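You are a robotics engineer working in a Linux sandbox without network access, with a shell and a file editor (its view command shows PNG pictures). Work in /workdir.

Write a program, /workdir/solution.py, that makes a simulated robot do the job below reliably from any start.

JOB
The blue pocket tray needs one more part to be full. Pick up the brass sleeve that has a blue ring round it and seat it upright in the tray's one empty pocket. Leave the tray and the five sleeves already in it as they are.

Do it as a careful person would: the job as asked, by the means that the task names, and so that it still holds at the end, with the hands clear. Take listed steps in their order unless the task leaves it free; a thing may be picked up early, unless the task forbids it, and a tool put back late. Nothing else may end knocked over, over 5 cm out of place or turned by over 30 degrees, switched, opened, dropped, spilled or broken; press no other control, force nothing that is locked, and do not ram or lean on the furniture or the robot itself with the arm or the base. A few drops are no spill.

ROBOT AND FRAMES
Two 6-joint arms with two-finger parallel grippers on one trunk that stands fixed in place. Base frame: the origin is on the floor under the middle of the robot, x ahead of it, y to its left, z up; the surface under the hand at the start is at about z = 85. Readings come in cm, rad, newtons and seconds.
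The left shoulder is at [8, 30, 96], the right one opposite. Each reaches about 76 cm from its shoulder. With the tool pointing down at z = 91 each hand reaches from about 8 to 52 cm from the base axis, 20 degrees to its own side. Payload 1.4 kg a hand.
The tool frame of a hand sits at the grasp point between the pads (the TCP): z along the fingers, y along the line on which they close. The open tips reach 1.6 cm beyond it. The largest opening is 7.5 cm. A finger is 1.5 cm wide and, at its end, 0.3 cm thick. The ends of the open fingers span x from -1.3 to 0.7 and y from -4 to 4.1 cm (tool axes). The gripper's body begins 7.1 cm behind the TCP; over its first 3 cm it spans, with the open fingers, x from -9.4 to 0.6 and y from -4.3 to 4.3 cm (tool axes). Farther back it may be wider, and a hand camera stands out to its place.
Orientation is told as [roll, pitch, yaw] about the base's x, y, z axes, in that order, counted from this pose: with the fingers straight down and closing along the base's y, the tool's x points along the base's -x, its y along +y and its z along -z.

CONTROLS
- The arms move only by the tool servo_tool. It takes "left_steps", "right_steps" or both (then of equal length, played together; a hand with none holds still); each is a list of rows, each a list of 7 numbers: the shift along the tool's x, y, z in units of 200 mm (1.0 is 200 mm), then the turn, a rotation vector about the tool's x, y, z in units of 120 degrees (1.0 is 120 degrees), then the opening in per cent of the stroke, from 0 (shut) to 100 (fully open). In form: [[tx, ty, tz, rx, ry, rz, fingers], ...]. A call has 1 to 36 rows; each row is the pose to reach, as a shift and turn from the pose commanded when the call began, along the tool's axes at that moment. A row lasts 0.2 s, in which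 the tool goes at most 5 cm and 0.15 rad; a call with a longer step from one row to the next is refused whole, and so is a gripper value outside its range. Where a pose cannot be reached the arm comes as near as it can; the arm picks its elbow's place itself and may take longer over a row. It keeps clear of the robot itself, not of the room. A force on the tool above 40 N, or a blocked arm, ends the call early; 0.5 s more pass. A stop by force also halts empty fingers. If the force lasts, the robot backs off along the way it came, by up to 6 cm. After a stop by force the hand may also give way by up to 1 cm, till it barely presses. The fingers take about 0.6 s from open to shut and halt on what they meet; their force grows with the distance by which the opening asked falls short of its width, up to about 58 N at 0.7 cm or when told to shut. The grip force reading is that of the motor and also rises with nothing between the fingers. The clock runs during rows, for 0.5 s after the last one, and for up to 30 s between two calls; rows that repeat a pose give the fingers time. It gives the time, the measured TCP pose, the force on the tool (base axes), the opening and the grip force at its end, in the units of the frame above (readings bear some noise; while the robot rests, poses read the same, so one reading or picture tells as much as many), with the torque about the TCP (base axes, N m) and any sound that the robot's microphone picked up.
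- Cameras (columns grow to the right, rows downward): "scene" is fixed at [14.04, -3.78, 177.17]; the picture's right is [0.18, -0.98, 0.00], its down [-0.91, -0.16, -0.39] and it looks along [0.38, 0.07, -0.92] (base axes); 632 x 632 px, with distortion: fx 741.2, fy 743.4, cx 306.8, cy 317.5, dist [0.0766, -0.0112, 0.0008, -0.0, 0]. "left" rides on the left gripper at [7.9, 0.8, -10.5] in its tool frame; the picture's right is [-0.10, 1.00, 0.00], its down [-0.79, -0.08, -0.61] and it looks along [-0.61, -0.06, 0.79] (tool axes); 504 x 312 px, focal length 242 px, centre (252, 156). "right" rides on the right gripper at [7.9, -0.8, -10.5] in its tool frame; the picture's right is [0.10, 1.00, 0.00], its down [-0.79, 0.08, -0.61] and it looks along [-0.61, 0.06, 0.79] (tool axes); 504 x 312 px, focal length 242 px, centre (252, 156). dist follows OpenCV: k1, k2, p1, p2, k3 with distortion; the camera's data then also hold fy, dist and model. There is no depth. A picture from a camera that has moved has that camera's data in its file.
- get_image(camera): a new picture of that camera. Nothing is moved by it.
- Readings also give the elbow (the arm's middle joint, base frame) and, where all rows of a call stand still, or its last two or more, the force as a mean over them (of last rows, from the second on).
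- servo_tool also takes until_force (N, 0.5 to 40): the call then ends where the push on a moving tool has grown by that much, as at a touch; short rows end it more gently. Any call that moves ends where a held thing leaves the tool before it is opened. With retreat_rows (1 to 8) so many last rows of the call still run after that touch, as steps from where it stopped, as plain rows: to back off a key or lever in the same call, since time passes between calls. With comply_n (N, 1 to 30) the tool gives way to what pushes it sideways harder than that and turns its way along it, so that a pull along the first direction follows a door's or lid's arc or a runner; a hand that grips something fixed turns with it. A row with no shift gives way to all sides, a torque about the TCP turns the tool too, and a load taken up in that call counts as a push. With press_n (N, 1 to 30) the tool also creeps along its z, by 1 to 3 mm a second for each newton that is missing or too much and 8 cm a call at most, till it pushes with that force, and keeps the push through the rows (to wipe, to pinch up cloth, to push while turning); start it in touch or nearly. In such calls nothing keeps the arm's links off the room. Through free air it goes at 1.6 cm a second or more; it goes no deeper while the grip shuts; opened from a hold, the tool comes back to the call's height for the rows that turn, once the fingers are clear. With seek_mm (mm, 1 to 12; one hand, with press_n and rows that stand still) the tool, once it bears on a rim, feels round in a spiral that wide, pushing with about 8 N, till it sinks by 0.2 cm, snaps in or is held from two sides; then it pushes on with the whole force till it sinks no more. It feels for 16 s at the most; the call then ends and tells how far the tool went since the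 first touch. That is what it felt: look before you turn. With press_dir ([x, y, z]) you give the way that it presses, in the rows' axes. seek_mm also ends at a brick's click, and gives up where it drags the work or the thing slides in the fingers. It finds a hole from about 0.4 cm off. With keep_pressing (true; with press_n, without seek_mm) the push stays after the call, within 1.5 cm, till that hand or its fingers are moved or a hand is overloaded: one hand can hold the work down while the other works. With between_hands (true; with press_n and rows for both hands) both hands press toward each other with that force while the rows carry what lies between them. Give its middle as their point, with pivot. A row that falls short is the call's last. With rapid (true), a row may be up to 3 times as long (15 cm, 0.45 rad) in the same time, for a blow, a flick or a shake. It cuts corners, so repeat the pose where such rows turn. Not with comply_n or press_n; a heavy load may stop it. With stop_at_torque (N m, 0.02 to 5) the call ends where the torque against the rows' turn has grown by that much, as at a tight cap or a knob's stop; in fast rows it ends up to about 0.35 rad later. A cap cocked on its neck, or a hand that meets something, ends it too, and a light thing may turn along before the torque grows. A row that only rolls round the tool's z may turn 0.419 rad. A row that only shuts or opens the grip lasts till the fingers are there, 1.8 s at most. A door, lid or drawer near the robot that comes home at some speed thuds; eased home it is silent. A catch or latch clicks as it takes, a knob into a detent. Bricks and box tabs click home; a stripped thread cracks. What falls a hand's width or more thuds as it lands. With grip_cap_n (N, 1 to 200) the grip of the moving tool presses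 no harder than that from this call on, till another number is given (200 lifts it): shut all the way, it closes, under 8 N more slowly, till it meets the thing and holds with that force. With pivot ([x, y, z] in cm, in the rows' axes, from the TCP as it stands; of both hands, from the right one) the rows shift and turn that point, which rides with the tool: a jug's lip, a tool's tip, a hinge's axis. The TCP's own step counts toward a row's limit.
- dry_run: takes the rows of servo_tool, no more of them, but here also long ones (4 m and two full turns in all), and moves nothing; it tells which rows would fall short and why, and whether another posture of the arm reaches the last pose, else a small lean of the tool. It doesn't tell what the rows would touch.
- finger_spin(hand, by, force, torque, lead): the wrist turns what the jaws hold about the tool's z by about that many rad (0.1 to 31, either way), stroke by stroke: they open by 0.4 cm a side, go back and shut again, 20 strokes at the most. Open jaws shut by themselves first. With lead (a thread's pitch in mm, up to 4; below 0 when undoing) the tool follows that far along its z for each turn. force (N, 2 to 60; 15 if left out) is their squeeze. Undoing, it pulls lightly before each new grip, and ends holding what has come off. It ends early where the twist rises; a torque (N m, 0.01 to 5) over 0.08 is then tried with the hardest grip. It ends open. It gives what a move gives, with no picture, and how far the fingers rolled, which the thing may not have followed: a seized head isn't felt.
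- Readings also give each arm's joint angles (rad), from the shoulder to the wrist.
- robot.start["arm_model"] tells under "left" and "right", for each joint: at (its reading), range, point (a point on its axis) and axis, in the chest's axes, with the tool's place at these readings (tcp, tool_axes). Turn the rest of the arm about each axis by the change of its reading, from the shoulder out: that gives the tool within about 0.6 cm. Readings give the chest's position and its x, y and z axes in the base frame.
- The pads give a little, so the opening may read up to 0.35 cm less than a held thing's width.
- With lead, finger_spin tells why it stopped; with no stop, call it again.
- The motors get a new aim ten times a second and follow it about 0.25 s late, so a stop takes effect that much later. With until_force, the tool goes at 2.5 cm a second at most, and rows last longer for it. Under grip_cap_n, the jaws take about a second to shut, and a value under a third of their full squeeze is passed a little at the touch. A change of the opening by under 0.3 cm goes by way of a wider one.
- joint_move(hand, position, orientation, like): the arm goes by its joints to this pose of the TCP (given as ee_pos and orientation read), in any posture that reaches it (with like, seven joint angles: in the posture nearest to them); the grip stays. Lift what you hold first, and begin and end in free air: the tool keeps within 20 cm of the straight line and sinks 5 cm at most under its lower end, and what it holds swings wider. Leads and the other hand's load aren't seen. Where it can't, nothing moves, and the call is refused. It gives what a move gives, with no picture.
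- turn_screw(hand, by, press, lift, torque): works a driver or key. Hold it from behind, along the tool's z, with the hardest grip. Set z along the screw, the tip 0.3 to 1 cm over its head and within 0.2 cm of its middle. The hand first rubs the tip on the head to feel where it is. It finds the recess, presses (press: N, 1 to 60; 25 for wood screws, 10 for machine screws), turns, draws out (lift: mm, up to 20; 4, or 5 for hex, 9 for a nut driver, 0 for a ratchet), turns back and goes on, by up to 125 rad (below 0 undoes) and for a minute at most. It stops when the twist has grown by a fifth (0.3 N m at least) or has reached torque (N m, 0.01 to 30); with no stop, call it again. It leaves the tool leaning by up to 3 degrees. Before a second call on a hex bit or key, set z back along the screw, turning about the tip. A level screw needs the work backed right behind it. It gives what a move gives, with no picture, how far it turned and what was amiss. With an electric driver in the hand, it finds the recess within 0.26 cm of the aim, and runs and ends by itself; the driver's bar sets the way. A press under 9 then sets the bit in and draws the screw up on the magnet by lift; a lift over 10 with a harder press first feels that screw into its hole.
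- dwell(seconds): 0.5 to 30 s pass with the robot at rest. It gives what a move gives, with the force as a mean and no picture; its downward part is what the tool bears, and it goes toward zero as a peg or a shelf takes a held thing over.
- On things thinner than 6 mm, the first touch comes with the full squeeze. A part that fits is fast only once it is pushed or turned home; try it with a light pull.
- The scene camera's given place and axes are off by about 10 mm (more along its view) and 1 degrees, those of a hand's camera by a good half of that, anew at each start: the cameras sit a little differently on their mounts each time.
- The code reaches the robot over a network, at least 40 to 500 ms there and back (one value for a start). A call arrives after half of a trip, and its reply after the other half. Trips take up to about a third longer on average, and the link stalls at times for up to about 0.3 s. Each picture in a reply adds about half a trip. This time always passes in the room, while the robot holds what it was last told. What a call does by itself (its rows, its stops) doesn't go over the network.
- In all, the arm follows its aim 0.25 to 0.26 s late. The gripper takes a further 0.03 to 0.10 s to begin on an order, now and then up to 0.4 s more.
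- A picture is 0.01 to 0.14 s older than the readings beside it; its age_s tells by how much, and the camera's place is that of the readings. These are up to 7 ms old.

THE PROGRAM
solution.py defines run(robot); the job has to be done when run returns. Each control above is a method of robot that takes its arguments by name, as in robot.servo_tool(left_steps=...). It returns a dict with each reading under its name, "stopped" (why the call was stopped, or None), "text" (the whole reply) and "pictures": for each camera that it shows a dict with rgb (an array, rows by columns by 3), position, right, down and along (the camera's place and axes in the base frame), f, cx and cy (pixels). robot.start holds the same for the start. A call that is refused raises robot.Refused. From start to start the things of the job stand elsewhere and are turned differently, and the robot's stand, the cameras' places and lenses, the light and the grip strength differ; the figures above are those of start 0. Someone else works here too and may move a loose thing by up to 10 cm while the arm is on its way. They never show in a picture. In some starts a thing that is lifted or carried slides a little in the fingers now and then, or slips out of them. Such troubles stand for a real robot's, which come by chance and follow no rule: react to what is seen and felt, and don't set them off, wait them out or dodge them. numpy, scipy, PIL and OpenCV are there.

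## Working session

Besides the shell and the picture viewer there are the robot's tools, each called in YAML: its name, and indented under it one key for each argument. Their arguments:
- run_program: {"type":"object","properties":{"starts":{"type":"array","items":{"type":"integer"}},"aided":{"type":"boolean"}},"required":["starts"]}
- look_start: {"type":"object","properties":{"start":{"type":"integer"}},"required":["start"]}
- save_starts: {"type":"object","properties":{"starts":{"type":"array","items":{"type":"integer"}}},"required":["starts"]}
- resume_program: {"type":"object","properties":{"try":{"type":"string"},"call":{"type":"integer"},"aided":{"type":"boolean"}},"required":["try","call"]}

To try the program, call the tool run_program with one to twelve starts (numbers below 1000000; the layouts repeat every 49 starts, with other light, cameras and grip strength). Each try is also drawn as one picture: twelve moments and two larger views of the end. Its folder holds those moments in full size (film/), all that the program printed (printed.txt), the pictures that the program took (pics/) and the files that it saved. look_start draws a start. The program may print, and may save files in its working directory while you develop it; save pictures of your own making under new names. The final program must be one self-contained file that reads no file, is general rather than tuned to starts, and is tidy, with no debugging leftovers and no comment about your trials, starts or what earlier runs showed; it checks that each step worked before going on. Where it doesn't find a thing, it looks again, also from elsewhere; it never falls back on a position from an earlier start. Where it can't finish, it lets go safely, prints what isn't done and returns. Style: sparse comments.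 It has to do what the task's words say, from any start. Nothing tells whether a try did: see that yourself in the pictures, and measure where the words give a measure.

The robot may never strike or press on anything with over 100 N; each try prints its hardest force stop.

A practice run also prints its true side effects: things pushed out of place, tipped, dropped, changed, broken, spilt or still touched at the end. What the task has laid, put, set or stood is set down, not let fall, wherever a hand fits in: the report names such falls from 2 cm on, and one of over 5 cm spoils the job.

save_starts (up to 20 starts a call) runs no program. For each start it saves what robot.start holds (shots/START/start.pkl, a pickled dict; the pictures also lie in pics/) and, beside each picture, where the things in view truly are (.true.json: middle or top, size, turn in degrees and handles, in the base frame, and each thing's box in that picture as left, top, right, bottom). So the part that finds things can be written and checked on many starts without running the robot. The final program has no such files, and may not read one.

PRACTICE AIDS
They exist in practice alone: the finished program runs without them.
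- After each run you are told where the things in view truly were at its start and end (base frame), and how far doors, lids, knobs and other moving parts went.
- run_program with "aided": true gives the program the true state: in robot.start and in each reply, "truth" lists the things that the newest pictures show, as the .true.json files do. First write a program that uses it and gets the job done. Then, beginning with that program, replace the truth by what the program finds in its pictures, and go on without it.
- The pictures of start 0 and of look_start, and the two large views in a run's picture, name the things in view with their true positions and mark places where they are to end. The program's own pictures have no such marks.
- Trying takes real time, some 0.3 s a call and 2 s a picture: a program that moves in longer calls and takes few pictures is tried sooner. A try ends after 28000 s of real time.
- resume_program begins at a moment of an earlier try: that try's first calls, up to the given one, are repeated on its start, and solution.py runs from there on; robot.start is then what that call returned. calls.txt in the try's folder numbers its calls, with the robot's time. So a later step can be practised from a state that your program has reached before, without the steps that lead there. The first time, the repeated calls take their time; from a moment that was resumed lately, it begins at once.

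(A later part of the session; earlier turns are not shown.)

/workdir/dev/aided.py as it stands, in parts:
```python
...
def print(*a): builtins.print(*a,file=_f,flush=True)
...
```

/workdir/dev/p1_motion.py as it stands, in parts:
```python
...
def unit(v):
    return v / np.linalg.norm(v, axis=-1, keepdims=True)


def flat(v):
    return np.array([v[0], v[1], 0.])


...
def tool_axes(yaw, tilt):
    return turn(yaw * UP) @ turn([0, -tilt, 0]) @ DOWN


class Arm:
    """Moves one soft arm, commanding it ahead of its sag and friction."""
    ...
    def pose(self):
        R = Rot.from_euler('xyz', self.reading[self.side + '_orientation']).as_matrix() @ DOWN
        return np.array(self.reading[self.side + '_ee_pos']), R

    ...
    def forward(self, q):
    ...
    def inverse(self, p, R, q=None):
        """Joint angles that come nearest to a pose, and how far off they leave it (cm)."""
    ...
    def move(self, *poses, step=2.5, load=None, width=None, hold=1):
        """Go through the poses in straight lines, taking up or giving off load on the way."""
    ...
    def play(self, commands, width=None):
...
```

```bash
cd /workdir; ls; ls dev runs; cat dev/p1_motion.py
```

```text
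dev
pics
runs
shots
solution.py
start0
dev:
aided.py
base.py
fing0.py
kin.py
list.py
m0.png
m1.png
m2.png
m3.png
mont.py
p1_motion.py
rect.py
v.png
zoom.py

runs:
002_start1
005_start1
006_start9
007_start12
007_start3
007_start4
007_start8
008_start10
008_start11
008_start13
008_start14
008_start35
008_start40
008_start5
008_start6
import numpy as np
import cv2
from scipy.spatial.transform import Rotation as Rot

UP = np.array([0., 0., 1.])
DOWN = np.diag([-1., 1., -1.])
JOINTS = [0, 1, 3, 4, 5, 6]
SAG = np.array([0, .63, .70, 3.4, 3.4, 3.4]) * 1e-3      # rad per cm of lever, under the sleeve's weight
FRICTION = np.array([4.5, 12, 9.5, 6.5, 6, 4.5]) * 1e-3  # rad by which a moving joint trails
ELBOW_MIN = .36
OPENING = 7.5


class Trouble(Exception):
    """A step did not work; the job starts over from a new look."""


def unit(v):
    return v / np.linalg.norm(v, axis=-1, keepdims=True)


def flat(v):
    return np.array([v[0], v[1], 0.])


def turn(w):
    return cv2.Rodrigues(np.asarray(w, float))[0]


def rotvec(R):
    return Rot.from_matrix(R).as_rotvec()


def tool_axes(yaw, tilt):
    return turn(yaw * UP) @ turn([0, -tilt, 0]) @ DOWN


class Arm:
    """Moves one soft arm, commanding it ahead of its sag and friction."""

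    def __init__(self, robot, side):
        self.robot, self.side, self.reading = robot, side, robot.start
        model = robot.start['arm_model'][side]
        chest = np.array(robot.start['chest position'])
        axes = np.array(robot.start['chest axes']).T
        self.zero = np.array(model['at'])[JOINTS]
        self.points = np.array(model['point'])[JOINTS] @ axes.T + chest
        self.axes = unit(np.array(model['axis'])[JOINTS] @ axes.T)
        self.tcp0 = axes @ model['tcp'] + chest
        self.tool0 = Rot.from_matrix(axes @ np.array(model['tool_axes']).T).as_matrix()
        self.low, self.high = (np.array(model['range'])[JOINTS] + [.05, -.05]).T
        self.low[2] = ELBOW_MIN
        self.base = flat(self.points[0])
        self.command = self.pose
        self.bias = np.zeros((2, 6))
        self.load, self.width = 0., OPENING

    @property
    def q(self):
        return np.array(self.reading[self.side + '_joint angles'])[JOINTS]

    @property
    def pose(self):
        R = Rot.from_euler('xyz', self.reading[self.side + '_orientation']).as_matrix() @ DOWN
        return np.array(self.reading[self.side + '_ee_pos']), R

    @property
    def gap(self):
        return self.reading[self.side + '_grip_width']

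    def forward(self, q):
        R, t, points, axes = np.eye(3), np.zeros(3), [], []
        for point, axis, angle in zip(self.points, self.axes, q - self.zero):
            points.append(R @ point + t)
            axes.append(R @ axis)
            R = R @ turn(axis * angle)
            t = points[-1] - R @ point
        p = R @ self.tcp0 + t
        return p, R @ self.tool0, np.hstack([np.cross(axes, p - np.array(points)), axes]).T

    def inverse(self, p, R, q=None):
        """Joint angles that come nearest to a pose, and how far off they leave it (cm)."""
        q = np.clip(self.q if q is None else q, self.low, self.high)
        weight = np.array([1, 1, 1, 20, 20, 20.])
        for _ in range(25):
            here, axes, J = self.forward(q)
            miss = weight * np.r_[p - here, rotvec(R @ axes.T)]
            J = weight[:, None] * J
            for _ in range(2):
                step = np.linalg.solve(J.T @ J + .1 * np.eye(6), J.T @ miss)
                J = J * ~((q <= self.low) & (step < 0) | (q >= self.high) & (step > 0))
            if np.abs(step).max() < 1e-4:
                break
            q = np.clip(q + step * min(1, .3 / np.abs(step).max()), self.low, self.high)
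        return q, np.linalg.norm(miss)

    def bearing(self, p):
        return np.arctan2(p[1] - self.base[1], p[0] - self.base[0])

    def move(self, *poses, step=2.5, load=None, width=None, hold=1):
        """Go through the poses in straight lines, taking up or giving off load on the way."""
        path, last = [], self.pose
        for p, R in poses:
            shift, w = p - last[0], rotvec(R @ last[1].T)
            n = int(np.ceil(max(np.linalg.norm(shift) / step, np.linalg.norm(w) / .09, 1)))
            path += [(last[0] + shift * k / n, turn(w * k / n) @ last[1]) for k in range(1, n + 1)]
            last = p, R
        if load is None:
            load = self.load
        path = path or [last]
        path += path[-1:] * (int(np.ceil(4 * abs(load - self.load))) - len(path))
        start = q = self.q
        way, commands = np.zeros(6), []
        for k, pose in enumerate(path):
            before, q = q, self.inverse(*pose, q)[0]
            way = np.clip(way + (q - before) / .002, -1, 1)
            share = self.load + np.clip(load - self.load, -(k + 1) / 4, (k + 1) / 4)
            lead = share * (SAG * self.forward(q)[2][2] + self.bias[1]) + self.bias[0]
            commands.append(self.forward(q + lead + FRICTION * way)[:2])
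        steady = load == self.load and load in (0, 1)
        self.load = load
        self.play(commands + commands[-1:] * hold, width)
        if steady:
            self.bias[int(load)] += .4 * np.clip(q - self.q, -.015, .015)

    def fingers(self, width):
        self.play([self.command] * 4, width)

    def play(self, commands, width=None):
        if width is not None:
            self.width = width
        dense, last = [], self.command
        for p, R in commands:
            shift, w = p - last[0], rotvec(R @ last[1].T)
            n = int(max(np.linalg.norm(shift) / 4.5, np.linalg.norm(w) / .14)) + 1
            dense += [(last[0] + shift * k / n, turn(w * k / n) @ last[1]) for k in range(1, n + 1)]
            last = p, R
        for first in range(0, len(dense), 36):
            p0, R0 = self.command
            part = dense[first:first + 36]
            rows = [np.r_[R0.T @ (p - p0) / 20, rotvec(R0.T @ R) / np.radians(120),
                          100 * self.width / OPENING].tolist() for p, R in part]
            self.reading = self.robot.servo_tool(**{self.side + '_steps': rows})
            self.command = part[-1]
            if self.reading['stopped']:
                self.command = self.pose
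                raise Trouble(self.reading['stopped'])
```

```bash
cd /workdir; cat dev/aided.py; cat dev/mont.py dev/zoom.py dev/rect.py
```

```text
import pickle
LOG=[]
_f=open("trace.txt","w")
import builtins
def print(*a): builtins.print(*a,file=_f,flush=True)
def thing(rep,name):
    return [x for x in rep['truth'] if x['name'].endswith(name)][0]
def snap(a,tag,cam=None):
    r=a.robot.get_image(camera=cam or a.side)
    s=[x for x in r['truth'] if x['name'].startswith('blue')]
    p,R=a.pose
    print(tag,a.side,a.reading['t'],p,'w',a.gap,[(x['centre'],x['tilt'],(R.T@(x['centre']-p)).round(1).tolist()) for x in s],'bias',(a.bias*1e3).round().astype(int).tolist())
    LOG.append((tag,a.side,a.reading,r))
    if s: snap.c=np.array(s[0]['centre']); snap.tilt=s[0]['tilt']
    return snap.c
def mv(a,p,R,**k):
    a.move((p,R),**k); print('   err',(a.pose[0]-p).round(2))
def best(a,c):
    for tilt in range(35,72,1):
        R=tool_axes(a.bearing(c),np.radians(tilt)); h=unit(flat(R[:,2]))
        g=c+[0,0,1.5+.02*(tilt-35)]-h*np.clip((tilt-45)*.05,0,1.2)
        if a.inverse(g+h*(.7 if tilt<62 else 0),R)[1]<.1: break
    return tilt,g,R,h
def pick(a,c):
    tilt,g,R,h=best(a,c); print('tilt',tilt)
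    p,R0=a.pose
    a.move((np.r_[p[:2],101],R0),(g-9*h+[0,0,8],R),width=7.5); c2=snap(a,'hover')
    for k in range(2):
        if np.linalg.norm(c2-c)<1: break
        print('MOVED',c2-c); c=c2; tilt,g,R,h=best(a,c); a.move((g-9*h+[0,0,8],R)); c2=snap(a,'hover')
    mv(a,g-5.5*h+[0,0,3],R); c2=snap(a,'pre')
    if np.linalg.norm(c2-c)>1: print('MOVED late',c2-c); raise Trouble('moved')
    mv(a,g-1.5*h+[0,0,1],R,step=1.2); snap(a,'near')
    mv(a,g,R,step=.6); c2=snap(a,'at')
    if np.linalg.norm(c2-c)>1.5: print('MOVED later',c2-c); raise Trouble('moved')
    a.fingers(0); snap(a,'shut')
    p,R=a.pose
    mv(a,p+[0,0,3]-h*(1.5 if tilt>55 else 0),R,load=1,step=.6); snap(a,'lift')
    return p,R
def release(a,width):
    p,R=a.pose
    mv(a,p-[0,0,.2],R,load=0); snap(a,'unloaded')
    a.fingers(width); snap(a,'open')
    p,R=a.pose
    a.move((p-5*R[:,2],R),(p-5*R[:,2]+[0,0,5],R),step=1.2); snap(a,'back')
def park(a):
    p,R=a.pose; y=a.base[1]*1.05
    a.move((np.r_[p[:2],max(p[2],99)],R),(np.array([33,y,101]),tool_axes(0,.5)),step=3.5,width=7.5)
def job(robot,L,Rt):
    pk=np.array(thing(robot.start,'middle pocket')['top'])
    park(L); c=snap(L,'park','scene')
    if snap.tilt>20: print('LYING'); return
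    tl=best(L,c)[0]; tr=best(Rt,c)[0]
    if tl>43:
        a=L if tl<=tr else Rt
        g,R=pick(a,c)
        s=np.array([pk[0]-1,min(pk[1]-17.5,2),88.2])
        R2=turn((a.bearing(s)-a.bearing(c))*UP)@R; off=R2@R.T@(g-c)
        mv(a,s+off+[0,0,3],R2,step=2); snap(a,'carried')
        mv(a,s+off-[0,0,.2],R2,step=.6); snap(a,'down')
        release(a,7.5)
        if a is Rt: park(Rt)
        c=snap(L,'staged','scene')
    a=L
    g,R=pick(a,c)
    R2=turn(-a.bearing(c)*UP)@R; off=R2@R.T@(g-c)
    t=pk+[0,0,3.2]+off
    side=t+[-1,-15,0]
    p,R=a.pose
    if np.linalg.norm((p-side)[:2])>6: a.move((np.r_[side[:2]+[0,-2],p[2]],turn(-.5*a.bearing(c)*UP)@R),step=2); p,R=a.pose
    a.move((np.r_[p[:2],t[2]+8.2],R),(t+[-1,0,8.2],R2),step=2); snap(a,'over')
    mv(a,t+[-.5,0,4.5],R2,step=1.2); c=snap(a,'over2')
    for z in (2.8,2.0,1.5,.4,-.2):
        mv(a,a.pose[0]+pk+[0,0,3.2+z]-c,R2,step=.4); c=snap(a,'fix')
    release(a,6.2)
    park(a); snap(a,'end','scene')
def run(robot):
    L,Rt=Arm(robot,'left'),Arm(robot,'right')
    try:
        for k in range(3):
            try: job(robot,L,Rt); break
            except Trouble as e:
                print('TROUBLE',e)
                for a in (L,Rt):
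                    snap(a,'trouble')
                    a.load=0; park(a)
                snap(L,'trouble','scene')
    finally: pickle.dump((robot.start,LOG),open('log.pkl','wb'))
import sys,glob,numpy as np
from PIL import Image,ImageDraw
def mont(files,out,cols=3,scale=1,flip=True):
    ims=[]
    for f in files:
        i=Image.open(f).convert('RGB')
        if flip and 'scene' not in f: i=i.rotate(180)
        i=i.resize((int(i.width*scale),int(i.height*scale)),Image.LANCZOS)
        ImageDraw.Draw(i).text((3,3),'/'.join(f.split('/')[-3::2]),fill=(255,255,0)); ims.append(i)
    w=max(i.width for i in ims);h=max(i.height for i in ims)
    M=Image.new('RGB',(w*cols,h*((len(ims)+cols-1)//cols)))
    for k,i in enumerate(ims): M.paste(i,(w*(k%cols),h*(k//cols)))
    M.save(out)
if __name__=='__main__': mont(sys.argv[3:],'/workdir/dev/v.png',int(sys.argv[1]),float(sys.argv[2]))
import sys,pickle,numpy as np,cv2
from PIL import Image,ImageDraw
def zoom(rgb,box,k=4,gamma=.7,grid=20):
    x0,y0,x1,y1=box
    i=cv2.resize((255*(rgb[y0:y1,x0:x1]/255.)**gamma).astype(np.uint8),None,fx=k,fy=k,interpolation=cv2.INTER_CUBIC)
    i=Image.fromarray(i); d=ImageDraw.Draw(i)
    for x in range(-(-x0//grid)*grid,x1,grid):
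        d.text(((x-x0+.5)*k,0),str(x),fill=(255,255,0))
        for y in range(-(-y0//grid)*grid,y1,grid):
            a,b=(x-x0+.5)*k,(y-y0+.5)*k; d.ellipse([a-1,b-1,a+1,b+1],fill=(255,0,0))
    for y in range(-(-y0//grid)*grid,y1,grid): d.text((0,(y-y0+.5)*k),str(y),fill=(255,255,0))
    return np.array(i)
import pickle,numpy as np,cv2,json
from PIL import Image,ImageDraw
def rect(p,z,x0=30,x1=95,y0=-40,y1=50,k=5):
    X,Y=np.meshgrid(np.arange(x1,x0,-1/k),np.arange(y1,y0,-1/k),indexing='ij')
    v=(np.dstack([X,Y,0*X+z])-p['position'])@np.array([p['right'],p['down'],p['along']]).T
    a=v[...,:2]/v[...,2:]; r2=(a**2).sum(-1,keepdims=True); d=p['dist']
    a=a*(1+d[0]*r2+d[1]*r2**2)
    return cv2.remap(p['rgb'],(a[...,0]*p['f']+p['cx']).astype('f4'),(a[...,1]*p['fy']+p['cy']).astype('f4'),cv2.INTER_LINEAR)
if __name__=='__main__':
  ims=[]
  for s in (0,1,2,4,9,10,15,16,20,22,24,26,35,36,40,46):
    p=pickle.load(open(f'shots/{s}/start.pkl','rb'))['pictures']['scene']
    i=Image.fromarray(rect(p,85)); d=ImageDraw.Draw(i); d.text((3,3),str(s),fill=(255,255,0))
    for x in range(35,95,5): d.line([200,(95-x)*5,210,(95-x)*5],fill=(255,0,0)); d.text((212,(95-x)*5-5),str(x),fill=(255,255,0))
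    ims.append(np.array(i))
  Image.fromarray(np.vstack([np.hstack(ims[i*4:i*4+4]) for i in range(4)])).save('dev/v.png')
```

```bash
cd /workdir; cat runs/008_start40/trace.txt; echo; cat runs/008_start35/trace.txt; cat runs/008_start40/calls.txt | head -60
```

```text
park left 2.9 [ 32.93  31.56 100.79] w 7.49 [([77.0, -9.0, 88.2], 0, [-32.5, -40.7, 32.2])] bias [[2, 2, -6, 4, 1, 0], [0, 0, 0, 0, 0, 0]]
tilt 66
hover right 8.6 [ 67.15 -11.91  98.37] w 7.49 [([77.0, -9.0, 88.2], 0, [5.1, 0.0, 13.5])] bias [[0, 3, -6, 2, -1, -1], [0, 0, 0, 0, 0, 0]]
   err [ 0.16 -0.07  0.55]
pre right 10.6 [ 70.88 -10.93  93.87] w 7.49 [([77.0, -9.0, 88.2], 0, [2.7, 0.1, 8.1])] bias [[1, 6, -6, 6, 1, -1], [0, 0, 0, 0, 0, 0]]
   err [0.38 0.36 2.26]
near right 12.8 [74.93 -9.36 93.58] w 7.49 [([77.0, -9.0, 88.2], 0, [4.2, -0.2, 3.9])] bias [[0, 12, 0, 10, 0, -1], [0, 0, 0, 0, 0, 0]]
TROUBLE stopped in row 7 (right hand): the force on the tool passed its limit at 40 N (the readings are from after the stop); the commanded pose is now the measured one
trouble left 2.9 [ 32.93  31.56 100.79] w 7.49 [([77.0, -9.0, 88.2], 0, [-32.5, -40.7, 32.2])] bias [[2, 2, -6, 4, 1, 0], [0, 0, 0, 0, 0, 0]]
trouble right 15.7 [75.57 -9.49 91.86] w 7.49 [([77.0, -9.0, 88.2], 0, [2.8, 0.1, 2.8])] bias [[0, 12, 0, 10, 0, -1], [0, 0, 0, 0, 0, 0]]

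park left 2.6 [ 32.9   31.5  101.02] w 7.5 [([76.1, 1.8, 88.2], 0, [-31.7, -29.8, 32.0])] bias [[0, 1, -1, 0, -1, -1], [0, 0, 0, 0, 0, 0]]
tilt 71
hover left 7.7 [66.46  5.37 98.41] w 7.5 [([76.1, 1.8, 88.2], 0, [6.3, 0.3, 13.0])] bias [[-2, 2, -4, 3, -1, -1], [0, 0, 0, 0, 0, 0]]
   err [-0.01  0.07  0.11]
pre left 9.4 [69.87  4.37 93.53] w 7.5 [([76.1, 1.8, 88.2], 0, [2.9, -0.1, 8.1])] bias [[-1, 3, -6, 5, 0, -1], [0, 0, 0, 0, 0, 0]]
   err [-0.03 -0.23  0.25]
near left 11.2 [73.57  2.58 91.67] w 7.5 [([76.1, 1.8, 88.2], 0, [2.4, 0.2, 3.6])] bias [[-2, 3, -4, 5, -1, -1], [0, 0, 0, 0, 0, 0]]
   err [0.09 0.02 1.82]
at left 12.9 [75.08  2.27 92.24] w 7.5 [([76.1, 1.8, 88.2], 0, [3.5, -0.1, 2.3])] bias [[-2, 9, -10, 9, -1, -1], [0, 0, 0, 0, 0, 0]]
shut left 14.8 [75.07  2.08 91.3 ] w 5.34 [([76.2, 1.7, 88.3], 2, [2.5, 0.1, 2.1])] bias [[-2, 9, -10, 9, -1, -1], [0, 0, 0, 0, 0, 0]]
TROUBLE stopped in row 7 (left hand): the arm was blocked; the commanded pose is now the measured one
trouble left 17.6 [72.98  2.72 91.45] w 5.34 [([74.5, 2.5, 88.3], 2, [2.3, 0.4, 2.6])] bias [[-2, 9, -10, 9, -1, -1], [0, 0, 0, 0, 0, 0]]
trouble right 0.0 [ 39.94 -30.15  88.45] w 7.5 [([74.5, 2.4, 88.2], 0, [-34.6, 32.5, 0.7])] bias [[0, 0, 0, 0, 0, 0], [0, 0, 0, 0, 0, 0]]
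trouble left 22.2 [ 32.98  31.62 100.93] w 7.5 [([74.5, 2.4, 88.2], 0, [-30.0, -29.0, 31.6])] bias [[3, 13, -15, 13, 4, 2], [0, 0, 0, 0, 0, 0]]
park left 26.6 [ 33.07  31.57 100.67] w 7.5 [([74.5, 2.4, 88.2], 0, [-30.6, -29.2, 30.5])] bias [[4, 11, -17, 17, 4, 4], [0, 0, 0, 0, 0, 0]]
tilt 65
hover left 31.4 [65.21  5.65 98.69] w 7.5 [([74.5, 2.4, 88.2], 0, [5.5, 0.5, 13.3])] bias [[2, 10, -13, 16, 4, 2], [0, 0, 0, 0, 0, 0]]
   err [-0.06  0.05 -0.04]
pre left 33.0 [68.41  4.88 93.26] w 7.5 [([74.5, 2.4, 88.2], 0, [1.9, -0.1, 8.1])] bias [[1, 12, -19, 22, 1, 2], [0, 0, 0, 0, 0, 0]]
   err [ 0.03 -0.13  0.35]
near left 34.8 [72.21  3.2  91.65] w 7.5 [([74.5, 2.4, 88.2], 0, [2.1, 0.1, 3.6])] bias [[1, 12, -15, 21, 3, 2], [0, 0, 0, 0, 0, 0]]
   err [-0.15  0.05 -0.16]
at left 36.6 [73.42  2.82 90.14] w 7.5 [([74.5, 2.4, 88.2], 0, [1.3, 0.0, 1.9])] bias [[0, 18, -21, 27, 1, 2], [0, 0, 0, 0, 0, 0]]
shut left 38.3 [73.5   2.72 90.45] w 5.34 [([74.5, 2.4, 88.3], 2, [1.5, 0.1, 1.8])] bias [[0, 18, -21, 27, 1, 2], [0, 0, 0, 0, 0, 0]]
   err [-0.67  0.2  -2.22]
lift left 40.5 [71.44  3.48 91.23] w 5.34 [([72.7, 3.2, 88.6], 5, [1.7, 0.2, 2.4])] bias [[0, 18, -21, 27, 1, 2], [0, 0, 0, 0, 0, 0]]
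   err [-0.52  0.21 -1.82]
carried left 42.9 [57.62  2.63 91.63] w 5.34 [([58.9, 2.5, 89.2], 5, [1.6, 0.5, 2.2])] bias [[0, 18, -21, 27, 1, 2], [0, -6, 5, -6, 0, 1]]
   err [0.01 0.03 0.17]
down left 44.5 [58.15  2.45 90.42] w 5.34 [([59.5, 2.2, 88.3], 2, [1.4, 0.4, 2.1])] bias [[0, 18, -21, 27, 1, 2], [0, -5, 11, -12, -1, 0]]
   err [-0.04 -0.04 -0.05]
unloaded left 46.3 [58.11  2.41 90.17] w 5.34 [([59.6, 2.2, 88.3], 2, [1.1, 0.5, 2.1])] bias [[0, 18, -21, 27, 1, 2], [0, -5, 11, -12, -1, 0]]
open left 48.9 [58.12  2.45 90.27] w 7.5 [([59.6, 2.2, 88.2], 0, [1.3, 0.5, 2.2])] bias [[0, 18, -21, 27, 1, 2], [0, -5, 11, -12, -1, 0]]
back left 51.9 [54.19  4.44 96.97] w 7.5 [([59.6, 2.2, 88.2], 0, [5.3, 0.6, 9.1])] bias [[0, 13, -18, 24, 2, 2], [0, -5, 11, -12, -1, 0]]
staged left 51.9 [54.19  4.44 96.97] w 7.5 [([59.6, 2.2, 88.2], 0, [5.3, 0.6, 9.1])] bias [[0, 13, -18, 24, 2, 2], [0, -5, 11, -12, -1, 0]]
tilt 35
hover left 54.6 [51.6   6.42 97.58] w 7.5 [([59.6, 2.2, 88.2], 0, [-2.1, -0.1, 12.9])] bias [[0, 14, -20, 25, -2, 3], [0, -5, 11, -12, -1, 0]]
   err [ 0.03 -0.03  0.05]
pre left 56.2 [54.75  4.7  92.75] w 7.5 [([59.6, 2.2, 88.2], 0, [-1.9, 0.0, 6.8])] bias [[-1, 11, -14, 20, -3, 3], [0, -5, 11, -12, -1, 0]]
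   err [-0.08  0.04  0.16]
near left 58.0 [58.19  2.93 90.86] w 7.5 [([59.6, 2.2, 88.2], 0, [0.2, 0.0, 3.1])] bias [[-1, 12, -13, 17, -3, 3], [0, -5, 11, -12, -1, 0]]
   err [-0.05 -0.1   0.01]
at left 59.8 [59.55  2.1  89.71] w 7.5 [([59.6, 2.2, 88.2], 0, [0.9, 0.1, 1.2])] bias [[-1, 14, -18, 21, -3, 3], [0, -5, 11, -12, -1, 0]]
shut left 61.6 [59.47  1.99 89.77] w 5.32 [([59.6, 2.2, 88.2], 1, [0.9, 0.3, 1.3])] bias [[-1, 14, -18, 21, -3, 3], [0, -5, 11, -12, -1, 0]]
   err [-0.59  0.3   0.65]
lift left 63.6 [58.88  2.29 93.42] w 5.32 [([58.9, 2.6, 91.6], 1, [1.1, 0.3, 1.4])] bias [[-1, 14, -18, 21, -3, 3], [0, -5, 11, -12, -1, 0]]
over left 68.6 [58.76 26.69 97.87] w 5.32 [([58.8, 26.7, 96.2], 1, [0.9, 0.0, 1.4])] bias [[-1, 14, -18, 21, -3, 3], [1, -7, 5, -16, 2, -1]]
   err [-0.1  -0.03  0.08]
over2 left 70.2 [59.48 26.62 94.95] w 5.32 [([59.5, 26.8, 93.4], 1, [0.9, 0.2, 1.3])] bias [[-1, 14, -18, 21, -3, 3], [1, -6, 5, -18, 3, -2]]
   err [-0.15  0.08  0.05]
fix left 72.2 [59.93 26.8  93.2 ] w 5.32 [([59.9, 26.7, 91.6], 1, [0.9, -0.1, 1.3])] bias [[-1, 14, -18, 21, -3, 3], [2, -6, 7, -23, 4, -3]]
   err [-0.11 -0.12 -0.25]
fix left 73.8 [60.02 26.88 92.15] w 5.32 [([60.0, 26.8, 90.6], 1, [0.9, -0.1, 1.3])] bias [[-1, 14, -18, 21, -3, 3], [2, -7, 6, -22, 7, -4]]
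   err [-0.03 -0.04  0.08]
fix left 75.0 [60.09 26.94 91.93] w 5.32 [([60.1, 27.0, 90.3], 1, [0.9, 0.1, 1.3])] bias [[-1, 14, -18, 21, -3, 3], [1, -7, 6, -23, 6, -3]]
   err [ 0.06 -0.03  0.16]
fix left 76.6 [60.15 26.81 90.99] w 5.32 [([60.2, 26.9, 89.4], 1, [0.9, 0.1, 1.3])] bias [[-1, 14, -18, 21, -3, 3], [1, -7, 9, -25, 7, -4]]
   err [ 0.21 -0.06  0.22]
fix left 78.2 [60.26 26.75 90.41] w 5.32 [([60.2, 26.9, 88.8], 1, [1.0, 0.2, 1.3])] bias [[-1, 14, -18, 21, -3, 3], [1, -6, 9, -20, 8, -5]]
   err [-0.05  0.12  0.06]
unloaded left 79.9 [60.21 26.87 90.27] w 5.32 [([60.2, 26.9, 88.8], 1, [0.9, 0.1, 1.2])] bias [[-1, 14, -18, 21, -3, 3], [1, -6, 9, -20, 8, -5]]
open left 81.5 [60.16 26.87 90.23] w 6.21 [([60.2, 26.9, 88.8], 0, [0.8, 0.1, 1.2])] bias [[-1, 14, -18, 21, -3, 3], [1, -6, 9, -20, 8, -5]]
back left 84.5 [57.16 26.86 98.98] w 6.21 [([60.2, 26.9, 88.8], 0, [3.3, 0.3, 10.1])] bias [[-2, 14, -22, 22, -1, 2], [1, -6, 9, -20, 8, -5]]
end left 87.3 [ 32.97  31.49 101.17] w 7.5 [([60.2, 26.9, 88.8], 0, [-17.9, -4.6, 23.9])] bias [[-1, 15, -21, 21, 0, 2], [1, -6, 9, -20, 8, -5]]
1 2.9 s servo_tool
2 3.1 s get_image
3 8.6 s servo_tool
4 8.9 s get_image
5 10.6 s servo_tool
6 10.9 s get_image
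7 12.8 s servo_tool
8 13.1 s get_image
9 15.7 s servo_tool
10 16.0 s get_image
11 17.5 s servo_tool
12 17.8 s get_image
13 19.4 s servo_tool
```

View /workdir/start0/pics/000_scene.png

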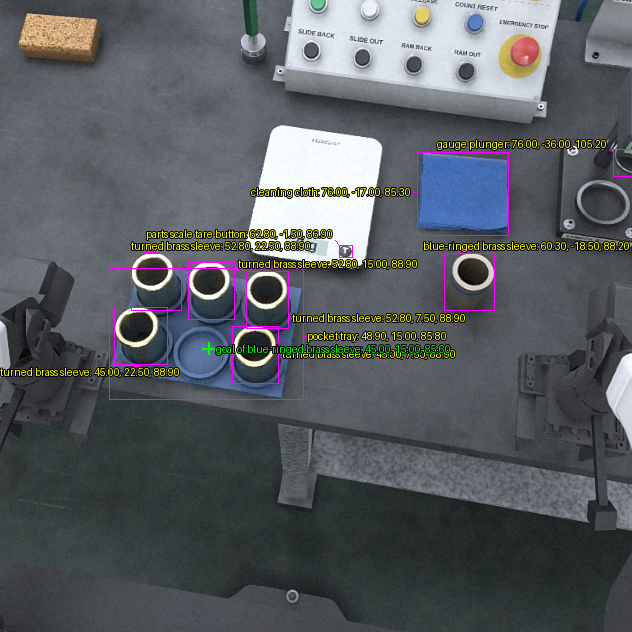

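```bash
cd /workdir; cat > dev/t1.py <<'E'
import pickle,sys,numpy as np
sys.path.insert(0,'dev')
from p1_motion import *
np.set_printoptions(precision=3,suppress=True,linewidth=200)
class Rb: pass
for s in (40,35):
    start,LOG=pickle.load(open(f'runs/008_start{s}/log.pkl','rb'))
    print(start['arm_model']['left']['range'])
    for tag,side,rd,im in LOG[:16]:
        print(tag,side,np.array(rd[side+'_ee_pos']),np.array(rd[side+'_orientation']),np.array(rd[side+'_joint angles']),rd[side+'_contact_force'],rd[side+'_ft_torque'],rd[side+'_elbow'])
    print([ (t['name'],t.get('centre'),t.get('size')) for t in start['truth']])
E
python3 dev/t1.py; cat runs/008_start40/printed.txt; ls runs/008_start40 runs/008_start40/pics
```

```text
[[-2.58309, 3.01942], [-1.53589, 2.05949], [0.0, 0.0], [0.03491, 3.05433], [-1.53589, 1.53589], [0.03491, 3.10669], [-2.05949, 2.05949]]
park left [ 32.93  31.56 100.79] [-0.002 -0.501  0.004] [-0.07  -0.3    0.     2.002  0.939  1.538 -0.058] [2.6, -1.3, 1.5] [0.05, 0.05, 0.06] [0.21, 29.6, 121.19]
hover right [ 67.15 -11.91  98.37] [ 0.    -1.152  0.284] [0.288 0.688 0.    1.292 0.01  1.573 0.002] [-5.4, -2.0, 0.1] [-0.01, 0.07, 0.0] [23.98, -24.7, 116.4]
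pre right [ 70.88 -10.93  93.87] [ 0.007 -1.166  0.284] [ 0.284  0.894  0.     1.124 -0.042  1.566  0.   ] [-7.9, -3.7, -0.4] [0.0, 0.0, -0.02] [27.7, -23.7, 112.52]
near right [74.93 -9.36 93.58] [-0.001 -1.197  0.292] [0.291 1.138 0.    0.698 0.108 1.574 0.   ] [-16.9, -5.1, 0.6] [0.03, 0.17, 0.11] [30.9, -22.5, 107.1]
trouble left [ 32.93  31.56 100.79] [-0.002 -0.501  0.004] [-0.07  -0.3    0.     2.002  0.939  1.538 -0.058] [2.6, -1.3, 1.5] [0.05, 0.05, 0.06] [0.21, 29.6, 121.19]
trouble right [75.57 -9.49 91.86] [ 0.    -1.181  0.291] [ 0.286  1.216  0.     0.597  0.147  1.567 -0.002] [-13.2, -3.9, -5.0] [-0.16, 0.33, -0.07] [31.71, -22.49, 105.07]
[('blue-ringed brass sleeve', [77.0, -9.0, 88.2], [5.3, 5.3, 6.4]), ('front middle pocket', None, [5.9, 5.9]), ('turned brass sleeve', [55.1, 23.9, 88.9], [5.3, 5.3, 6.7]), ('pocket tray', [59.0, 16.4, 85.8], [23.0, 16.0, 1.6]), ('turned brass sleeve', [62.9, 23.9, 88.9], [5.3, 5.3, 6.7]), ('turned brass sleeve', [55.1, 8.9, 88.9], [5.3, 5.3, 6.7]), ('turned brass sleeve', [62.9, 16.4, 88.9], [5.3, 5.3, 6.7]), ('turned brass sleeve', [62.9, 8.9, 88.9], [5.3, 5.3, 6.7]), ('cleaning cloth', [81.0, -22.0, 85.3], None), ('parts scale tare button', [72.9, -0.1, 86.9], None)]
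[[-2.58309, 3.01942], [-1.53589, 2.05949], [0.0, 0.0], [0.03491, 3.05433], [-1.53589, 1.53589], [0.03491, 3.10669], [-2.05949, 2.05949]]
park left [ 32.9   31.5  101.02] [ 0.    -0.501  0.002] [-0.065 -0.298  0.     1.991  0.949  1.541 -0.056] [1.8, -1.1, 2.2] [0.0, 0.05, 0.09] [0.2, 29.59, 121.21]
hover left [66.46  5.37 98.41] [-0.005 -1.241 -0.38 ] [ 0.386  0.719  0.     1.314 -0.133  1.571  0.002] [-6.2, 3.1, -0.7] [-0.04, 0.06, 0.07] [23.91, 22.7, 115.91]
pre left [69.87  4.37 93.53] [ 0.002 -1.243 -0.384] [ 0.38   0.927  0.     1.141 -0.168  1.569 -0.002] [-7.0, 3.0, 1.1] [0.0, 0.08, 0.02] [27.4, 21.42, 111.9]
near left [73.57  2.58 91.67] [-0.003 -1.245 -0.38 ] [ 0.386  1.185  0.     0.721 -0.009  1.573  0.002] [-5.9, 2.7, -0.1] [0.02, -0.08, -0.03] [30.48, 19.99, 105.89]
at left [75.08  2.27 92.24] [-0.002 -1.265 -0.379] [0.382 1.337 0.    0.414 0.127 1.571 0.   ] [-13.2, 4.3, 3.6] [0.08, 0.21, 0.08] [31.71, 19.71, 102.1]
shut left [75.07  2.08 91.3 ] [-0.016 -1.255 -0.377] [0.38  1.365 0.    0.386 0.138 1.559 0.002] [3.2, -1.4, 2.4] [0.11, 0.52, 0.0] [31.81, 19.6, 101.39]
trouble left [72.98  2.72 91.45] [-0.03  -1.176 -0.366] [0.384 1.201 0.    0.644 0.12  1.557 0.007] [2.6, -1.3, -0.4] [-0.08, 0.02, -0.05] [30.7, 20.01, 105.6]
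trouble right [ 39.94 -30.15  88.45] [ 0.002 -0.01   0.002] [-0.005  0.468  0.     1.627  1.038  1.569 -0.005] [-0.6, -0.6, -0.1] [0.0, 0.0, 0.06] [19.89, -30.11, 119.59]
trouble left [ 32.98  31.62 100.93] [-0.007 -0.51   0.   ] [-0.077 -0.304  0.     2.     0.937  1.527 -0.066] [3.1, -0.5, 1.8] [0.08, -0.05, 0.02] [0.11, 29.59, 121.19]
park left [ 33.07  31.57 100.67] [ 0.004 -0.494 -0.003] [-0.068 -0.288  0.     1.995  0.941  1.541 -0.063] [-2.8, 0.6, -3.8] [0.02, -0.05, -0.02] [0.49, 29.61, 121.3]
hover left [65.21  5.65 98.69] [-0.01  -1.143 -0.377] [0.389 0.7   0.    1.251 0.049 1.571 0.005] [-0.1, 0.8, 0.7] [-0.03, 0.07, 0.0] [23.59, 22.8, 116.2]
pre left [68.41  4.88 93.26] [ 0.002 -1.14  -0.379] [ 0.384  0.895  0.     1.124 -0.016  1.578  0.002] [-7.8, 3.1, -0.5] [-0.02, 0.05, 0.02] [26.9, 21.48, 112.49]
near left [72.21  3.2  91.65] [-0.004 -1.139 -0.384] [0.384 1.162 0.    0.682 0.157 1.566 0.   ] [-10.8, 3.7, -0.9] [-0.05, -0.05, 0.03] [30.31, 20.19, 106.51]
at left [73.42  2.82 90.14] [ 0.003 -1.136 -0.382] [0.384 1.319 0.    0.424 0.262 1.574 0.   ] [-10.3, 3.6, -1.1] [-0.05, -0.1, -0.04] [31.59, 19.7, 102.59]
shut left [73.5   2.72 90.45] [-0.014 -1.141 -0.368] [0.384 1.323 0.    0.408 0.267 1.571 0.007] [-4.3, 2.2, -0.1] [-0.11, 0.0, 0.02] [31.6, 19.71, 102.51]
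lift left [71.44  3.48 91.23] [-0.018 -1.075 -0.365] [0.384 1.175 0.    0.623 0.271 1.571 0.01 ] [10.2, -4.6, -5.0] [-0.02, 0.08, 0.01] [30.41, 20.08, 106.19]
[('blue-ringed brass sleeve', [76.1, 1.8, 88.2], [5.3, 5.3, 6.4]), ('front middle pocket', None, [5.9, 5.9]), ('turned brass sleeve', [60.1, 34.4, 88.9], [5.3, 5.3, 6.7]), ('turned brass sleeve', [60.1, 19.4, 88.9], [5.3, 5.3, 6.7]), ('pocket tray', [64.0, 26.9, 85.8], [23.0, 16.0, 1.6]), ('turned brass sleeve', [67.9, 26.9, 88.9], [5.3, 5.3, 6.7]), ('turned brass sleeve', [67.9, 34.4, 88.9], [5.3, 5.3, 6.7]), ('turned brass sleeve', [67.9, 19.4, 88.9], [5.3, 5.3, 6.7]), ('parts scale tare button', [77.9, 10.4, 86.9], None)]
Traceback (most recent call last):
  File "solution.py", line 229, in run
    try: job(robot,L,Rt); break
         ~~~^^^^^^^^^^^^
  File "solution.py", line 204, in job
    g,R=pick(a,c)
        ~~~~^^^^^
  File "solution.py", line 182, in pick
    mv(a,g,R,step=.6); c2=snap(a,'at')
    ~~^^^^^^^^^^^^^^^
  File "solution.py", line 165, in mv
    a.move((p,R),**k); print('   err',(a.pose[0]-p).round(2))
    ~~~~~~^^^^^^^^^^^
  File "solution.py", line 122, in move
    self.play(commands + commands[-1:] * hold, width)
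    ~~~~~~~~~^^^^^^^^^^^^^^^^^^^^^^^^^^^^^^^^^^^^^^^^
  File "solution.py", line 147, in play
    raise Trouble(self.reading['stopped'])
<run_path>.Trouble: stopped in row 7 (right hand): the force on the tool passed its limit at 40 N (the readings are from after the stop); the commanded pose is now the measured one

During handling of the above exception, another exception occurred:

Traceback (most recent call last):
  File "solution.py", line 234, in run
    a.load=0; park(a)
              ~~~~^^^
  File "solution.py", line 196, in park
    a.move((np.r_[p[:2],max(p[2],99)],R),(np.array([33,y,101]),tool_axes(0,.5)),step=3.5,width=7.5)
    ~~~~~~^^^^^^^^^^^^^^^^^^^^^^^^^^^^^^^^^^^^^^^^^^^^^^^^^^^^^^^^^^^^^^^^^^^^^^^^^^^^^^^^^^^^^^^^^
  File "solution.py", line 122, in move
    self.play(commands + commands[-1:] * hold, width)
    ~~~~~~~~~^^^^^^^^^^^^^^^^^^^^^^^^^^^^^^^^^^^^^^^^
  File "solution.py", line 147, in play
    raise Trouble(self.reading['stopped'])
<run_path>.Trouble: stopped in row 4 (right hand): the force on the tool passed its limit at 40 N (the readings are from after the stop); the commanded pose is now the measured one
runs/008_start40:
calls.txt
film
film.png
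log.pkl
pics
printed.txt
solution.py
trace.txt

runs/008_start40/pics:
000_left.json
000_left.png
000_right.json
000_right.png
000_scene.json
000_scene.png
002_scene.json
002_scene.png
005_right.json
005_right.png
007_right.json
007_right.png
009_right.json
009_right.png
012_left.json
012_left.png
014_right.json
014_right.png
```

```bash
cd /workdir; cat > dev/exp1.py <<'E'

import pickle
def run(robot):
    log=[]
    for side,sg in (('right',1),('left',-1)):
        a=Arm(robot,side); a.low[2]=.1
        def rec(tag):
            qc=a.inverse(*a.command)[0]
            log.append((side,tag,qc,a.q,a.reading[side+'_contact_force'],a.reading[side+'_ft_torque'],a.command[0],a.pose[0],a.reading['t']))
        def goq(q,tag,n=4):
            q0=a.inverse(*a.command)[0]
            try: a.play([a.forward(q0+(q-q0)*k/n)[:2] for k in range(1,n+1)])
            except Trouble as e: tag+=' STOP '+str(e)[:60]
            rec(tag)
        p,R=a.pose
        a.move((np.r_[p[:2],103],R))
        yaw=.28*sg; R=tool_axes(yaw,np.radians(66)); h=unit(flat(R[:,2]))
        P=lambda r,z: a.base+h*r+[0,0,z]
        a.move((P(60,103),R)); rec('start')
        for r,z in ((64,101),(67,100),(69,100),(71,100),(72,100),(73,100),(73.5,100),(73.5,99),(73.5,98),(73.5,99),(73.5,100),(73.5,101),(72,101),(70,101),(67,101),(71,99),(73,98)):
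            goq(a.inverse(P(r,z),R)[0],f'{r} {z}')
            a.reading=robot.dwell(seconds=1.); rec('   dwell')
        goq(a.inverse(P(66,103),R)[0],'back',10)
        a.move((np.array([33,-31*sg,103]),tool_axes(0,.5)))
    pickle.dump((robot.start,log),open('log.pkl','wb'))
E
cat dev/p1_motion.py dev/exp1.py > solution.py
```

```text
(no output)
```

run_program:
  starts: [40]

```text
start 40: the program ran to its end; ended at 141 s after 76 calls; force stops 13, the hardest at 40 N; side effects: none; picture: runs/009_start40/film.png
truly, at the start (base frame, cm): blue-ringed brass sleeve middle [77.0, -9.0, 88.2], turned -83.0 degrees; front middle pocket top [55.1, 16.4, 85.6], turned -90.0 degrees; turned brass sleeve middle [55.1, 23.9, 88.9], turned -90.0 degrees; pocket tray middle [59.0, 16.4, 85.8], turned -90.0 degrees; turned brass sleeve middle [62.9, 23.9, 88.9], turned -74.0 degrees; turned brass sleeve middle [55.1, 8.9, 88.9], turned -90.0 degrees; turned brass sleeve middle [62.9, 16.4, 88.9], turned -90.0 degrees; turned brass sleeve middle [62.9, 8.9, 88.9], turned -27.0 degrees; cleaning cloth middle [81.0, -22.0, 85.3], its own corners [[74.3, -16.1, 85.1], [74.2, -16.7, 85.3], [74.6, -16.6, 85.4], [74.9, -16.2, 85.6]], 27% lying open; parts scale tare button middle [72.9, -0.1, 86.9], slid to -0.0 (shut 0.0, open 0.2)
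truly, at the end (base frame, cm): blue-ringed brass sleeve middle [77.0, -9.0, 88.2], turned -83.0 degrees; front middle pocket top [55.1, 16.4, 85.6], turned -90.0 degrees; turned brass sleeve middle [55.1, 23.9, 88.9], turned -90.0 degrees; turned brass sleeve middle [62.9, 23.9, 88.9], turned -74.0 degrees; turned brass sleeve middle [55.1, 8.9, 88.9], turned -90.0 degrees; pocket tray middle [59.0, 16.4, 85.8], turned -90.0 degrees; turned brass sleeve middle [62.9, 16.4, 88.9], turned -90.0 degrees; turned brass sleeve middle [62.9, 8.9, 88.9], turned -27.0 degrees
truly, parts that move: parts scale tare button slides from 0 (shut) to 2 (open) mm: -0 at the start, -0 to -0 on the way, -0 at the end; ram back button slides from 0 (shut) to 4 (open) mm: -0 at the start, -0 to -0 on the way, -0 at the end; ram out button slides from 0 (shut) to 4 (open) mm: -0 at the start, -0 to -0 on the way, -0 at the end; feeder emergency stop slides from 0 (shut) to 8 (open) mm: 0 at the start, 0 to 0 on the way, 0 at the end; counter reset button slides from 0 (shut) to 4 (open) mm: -0 at the start, -0 to -0 on the way, -0 at the end
```

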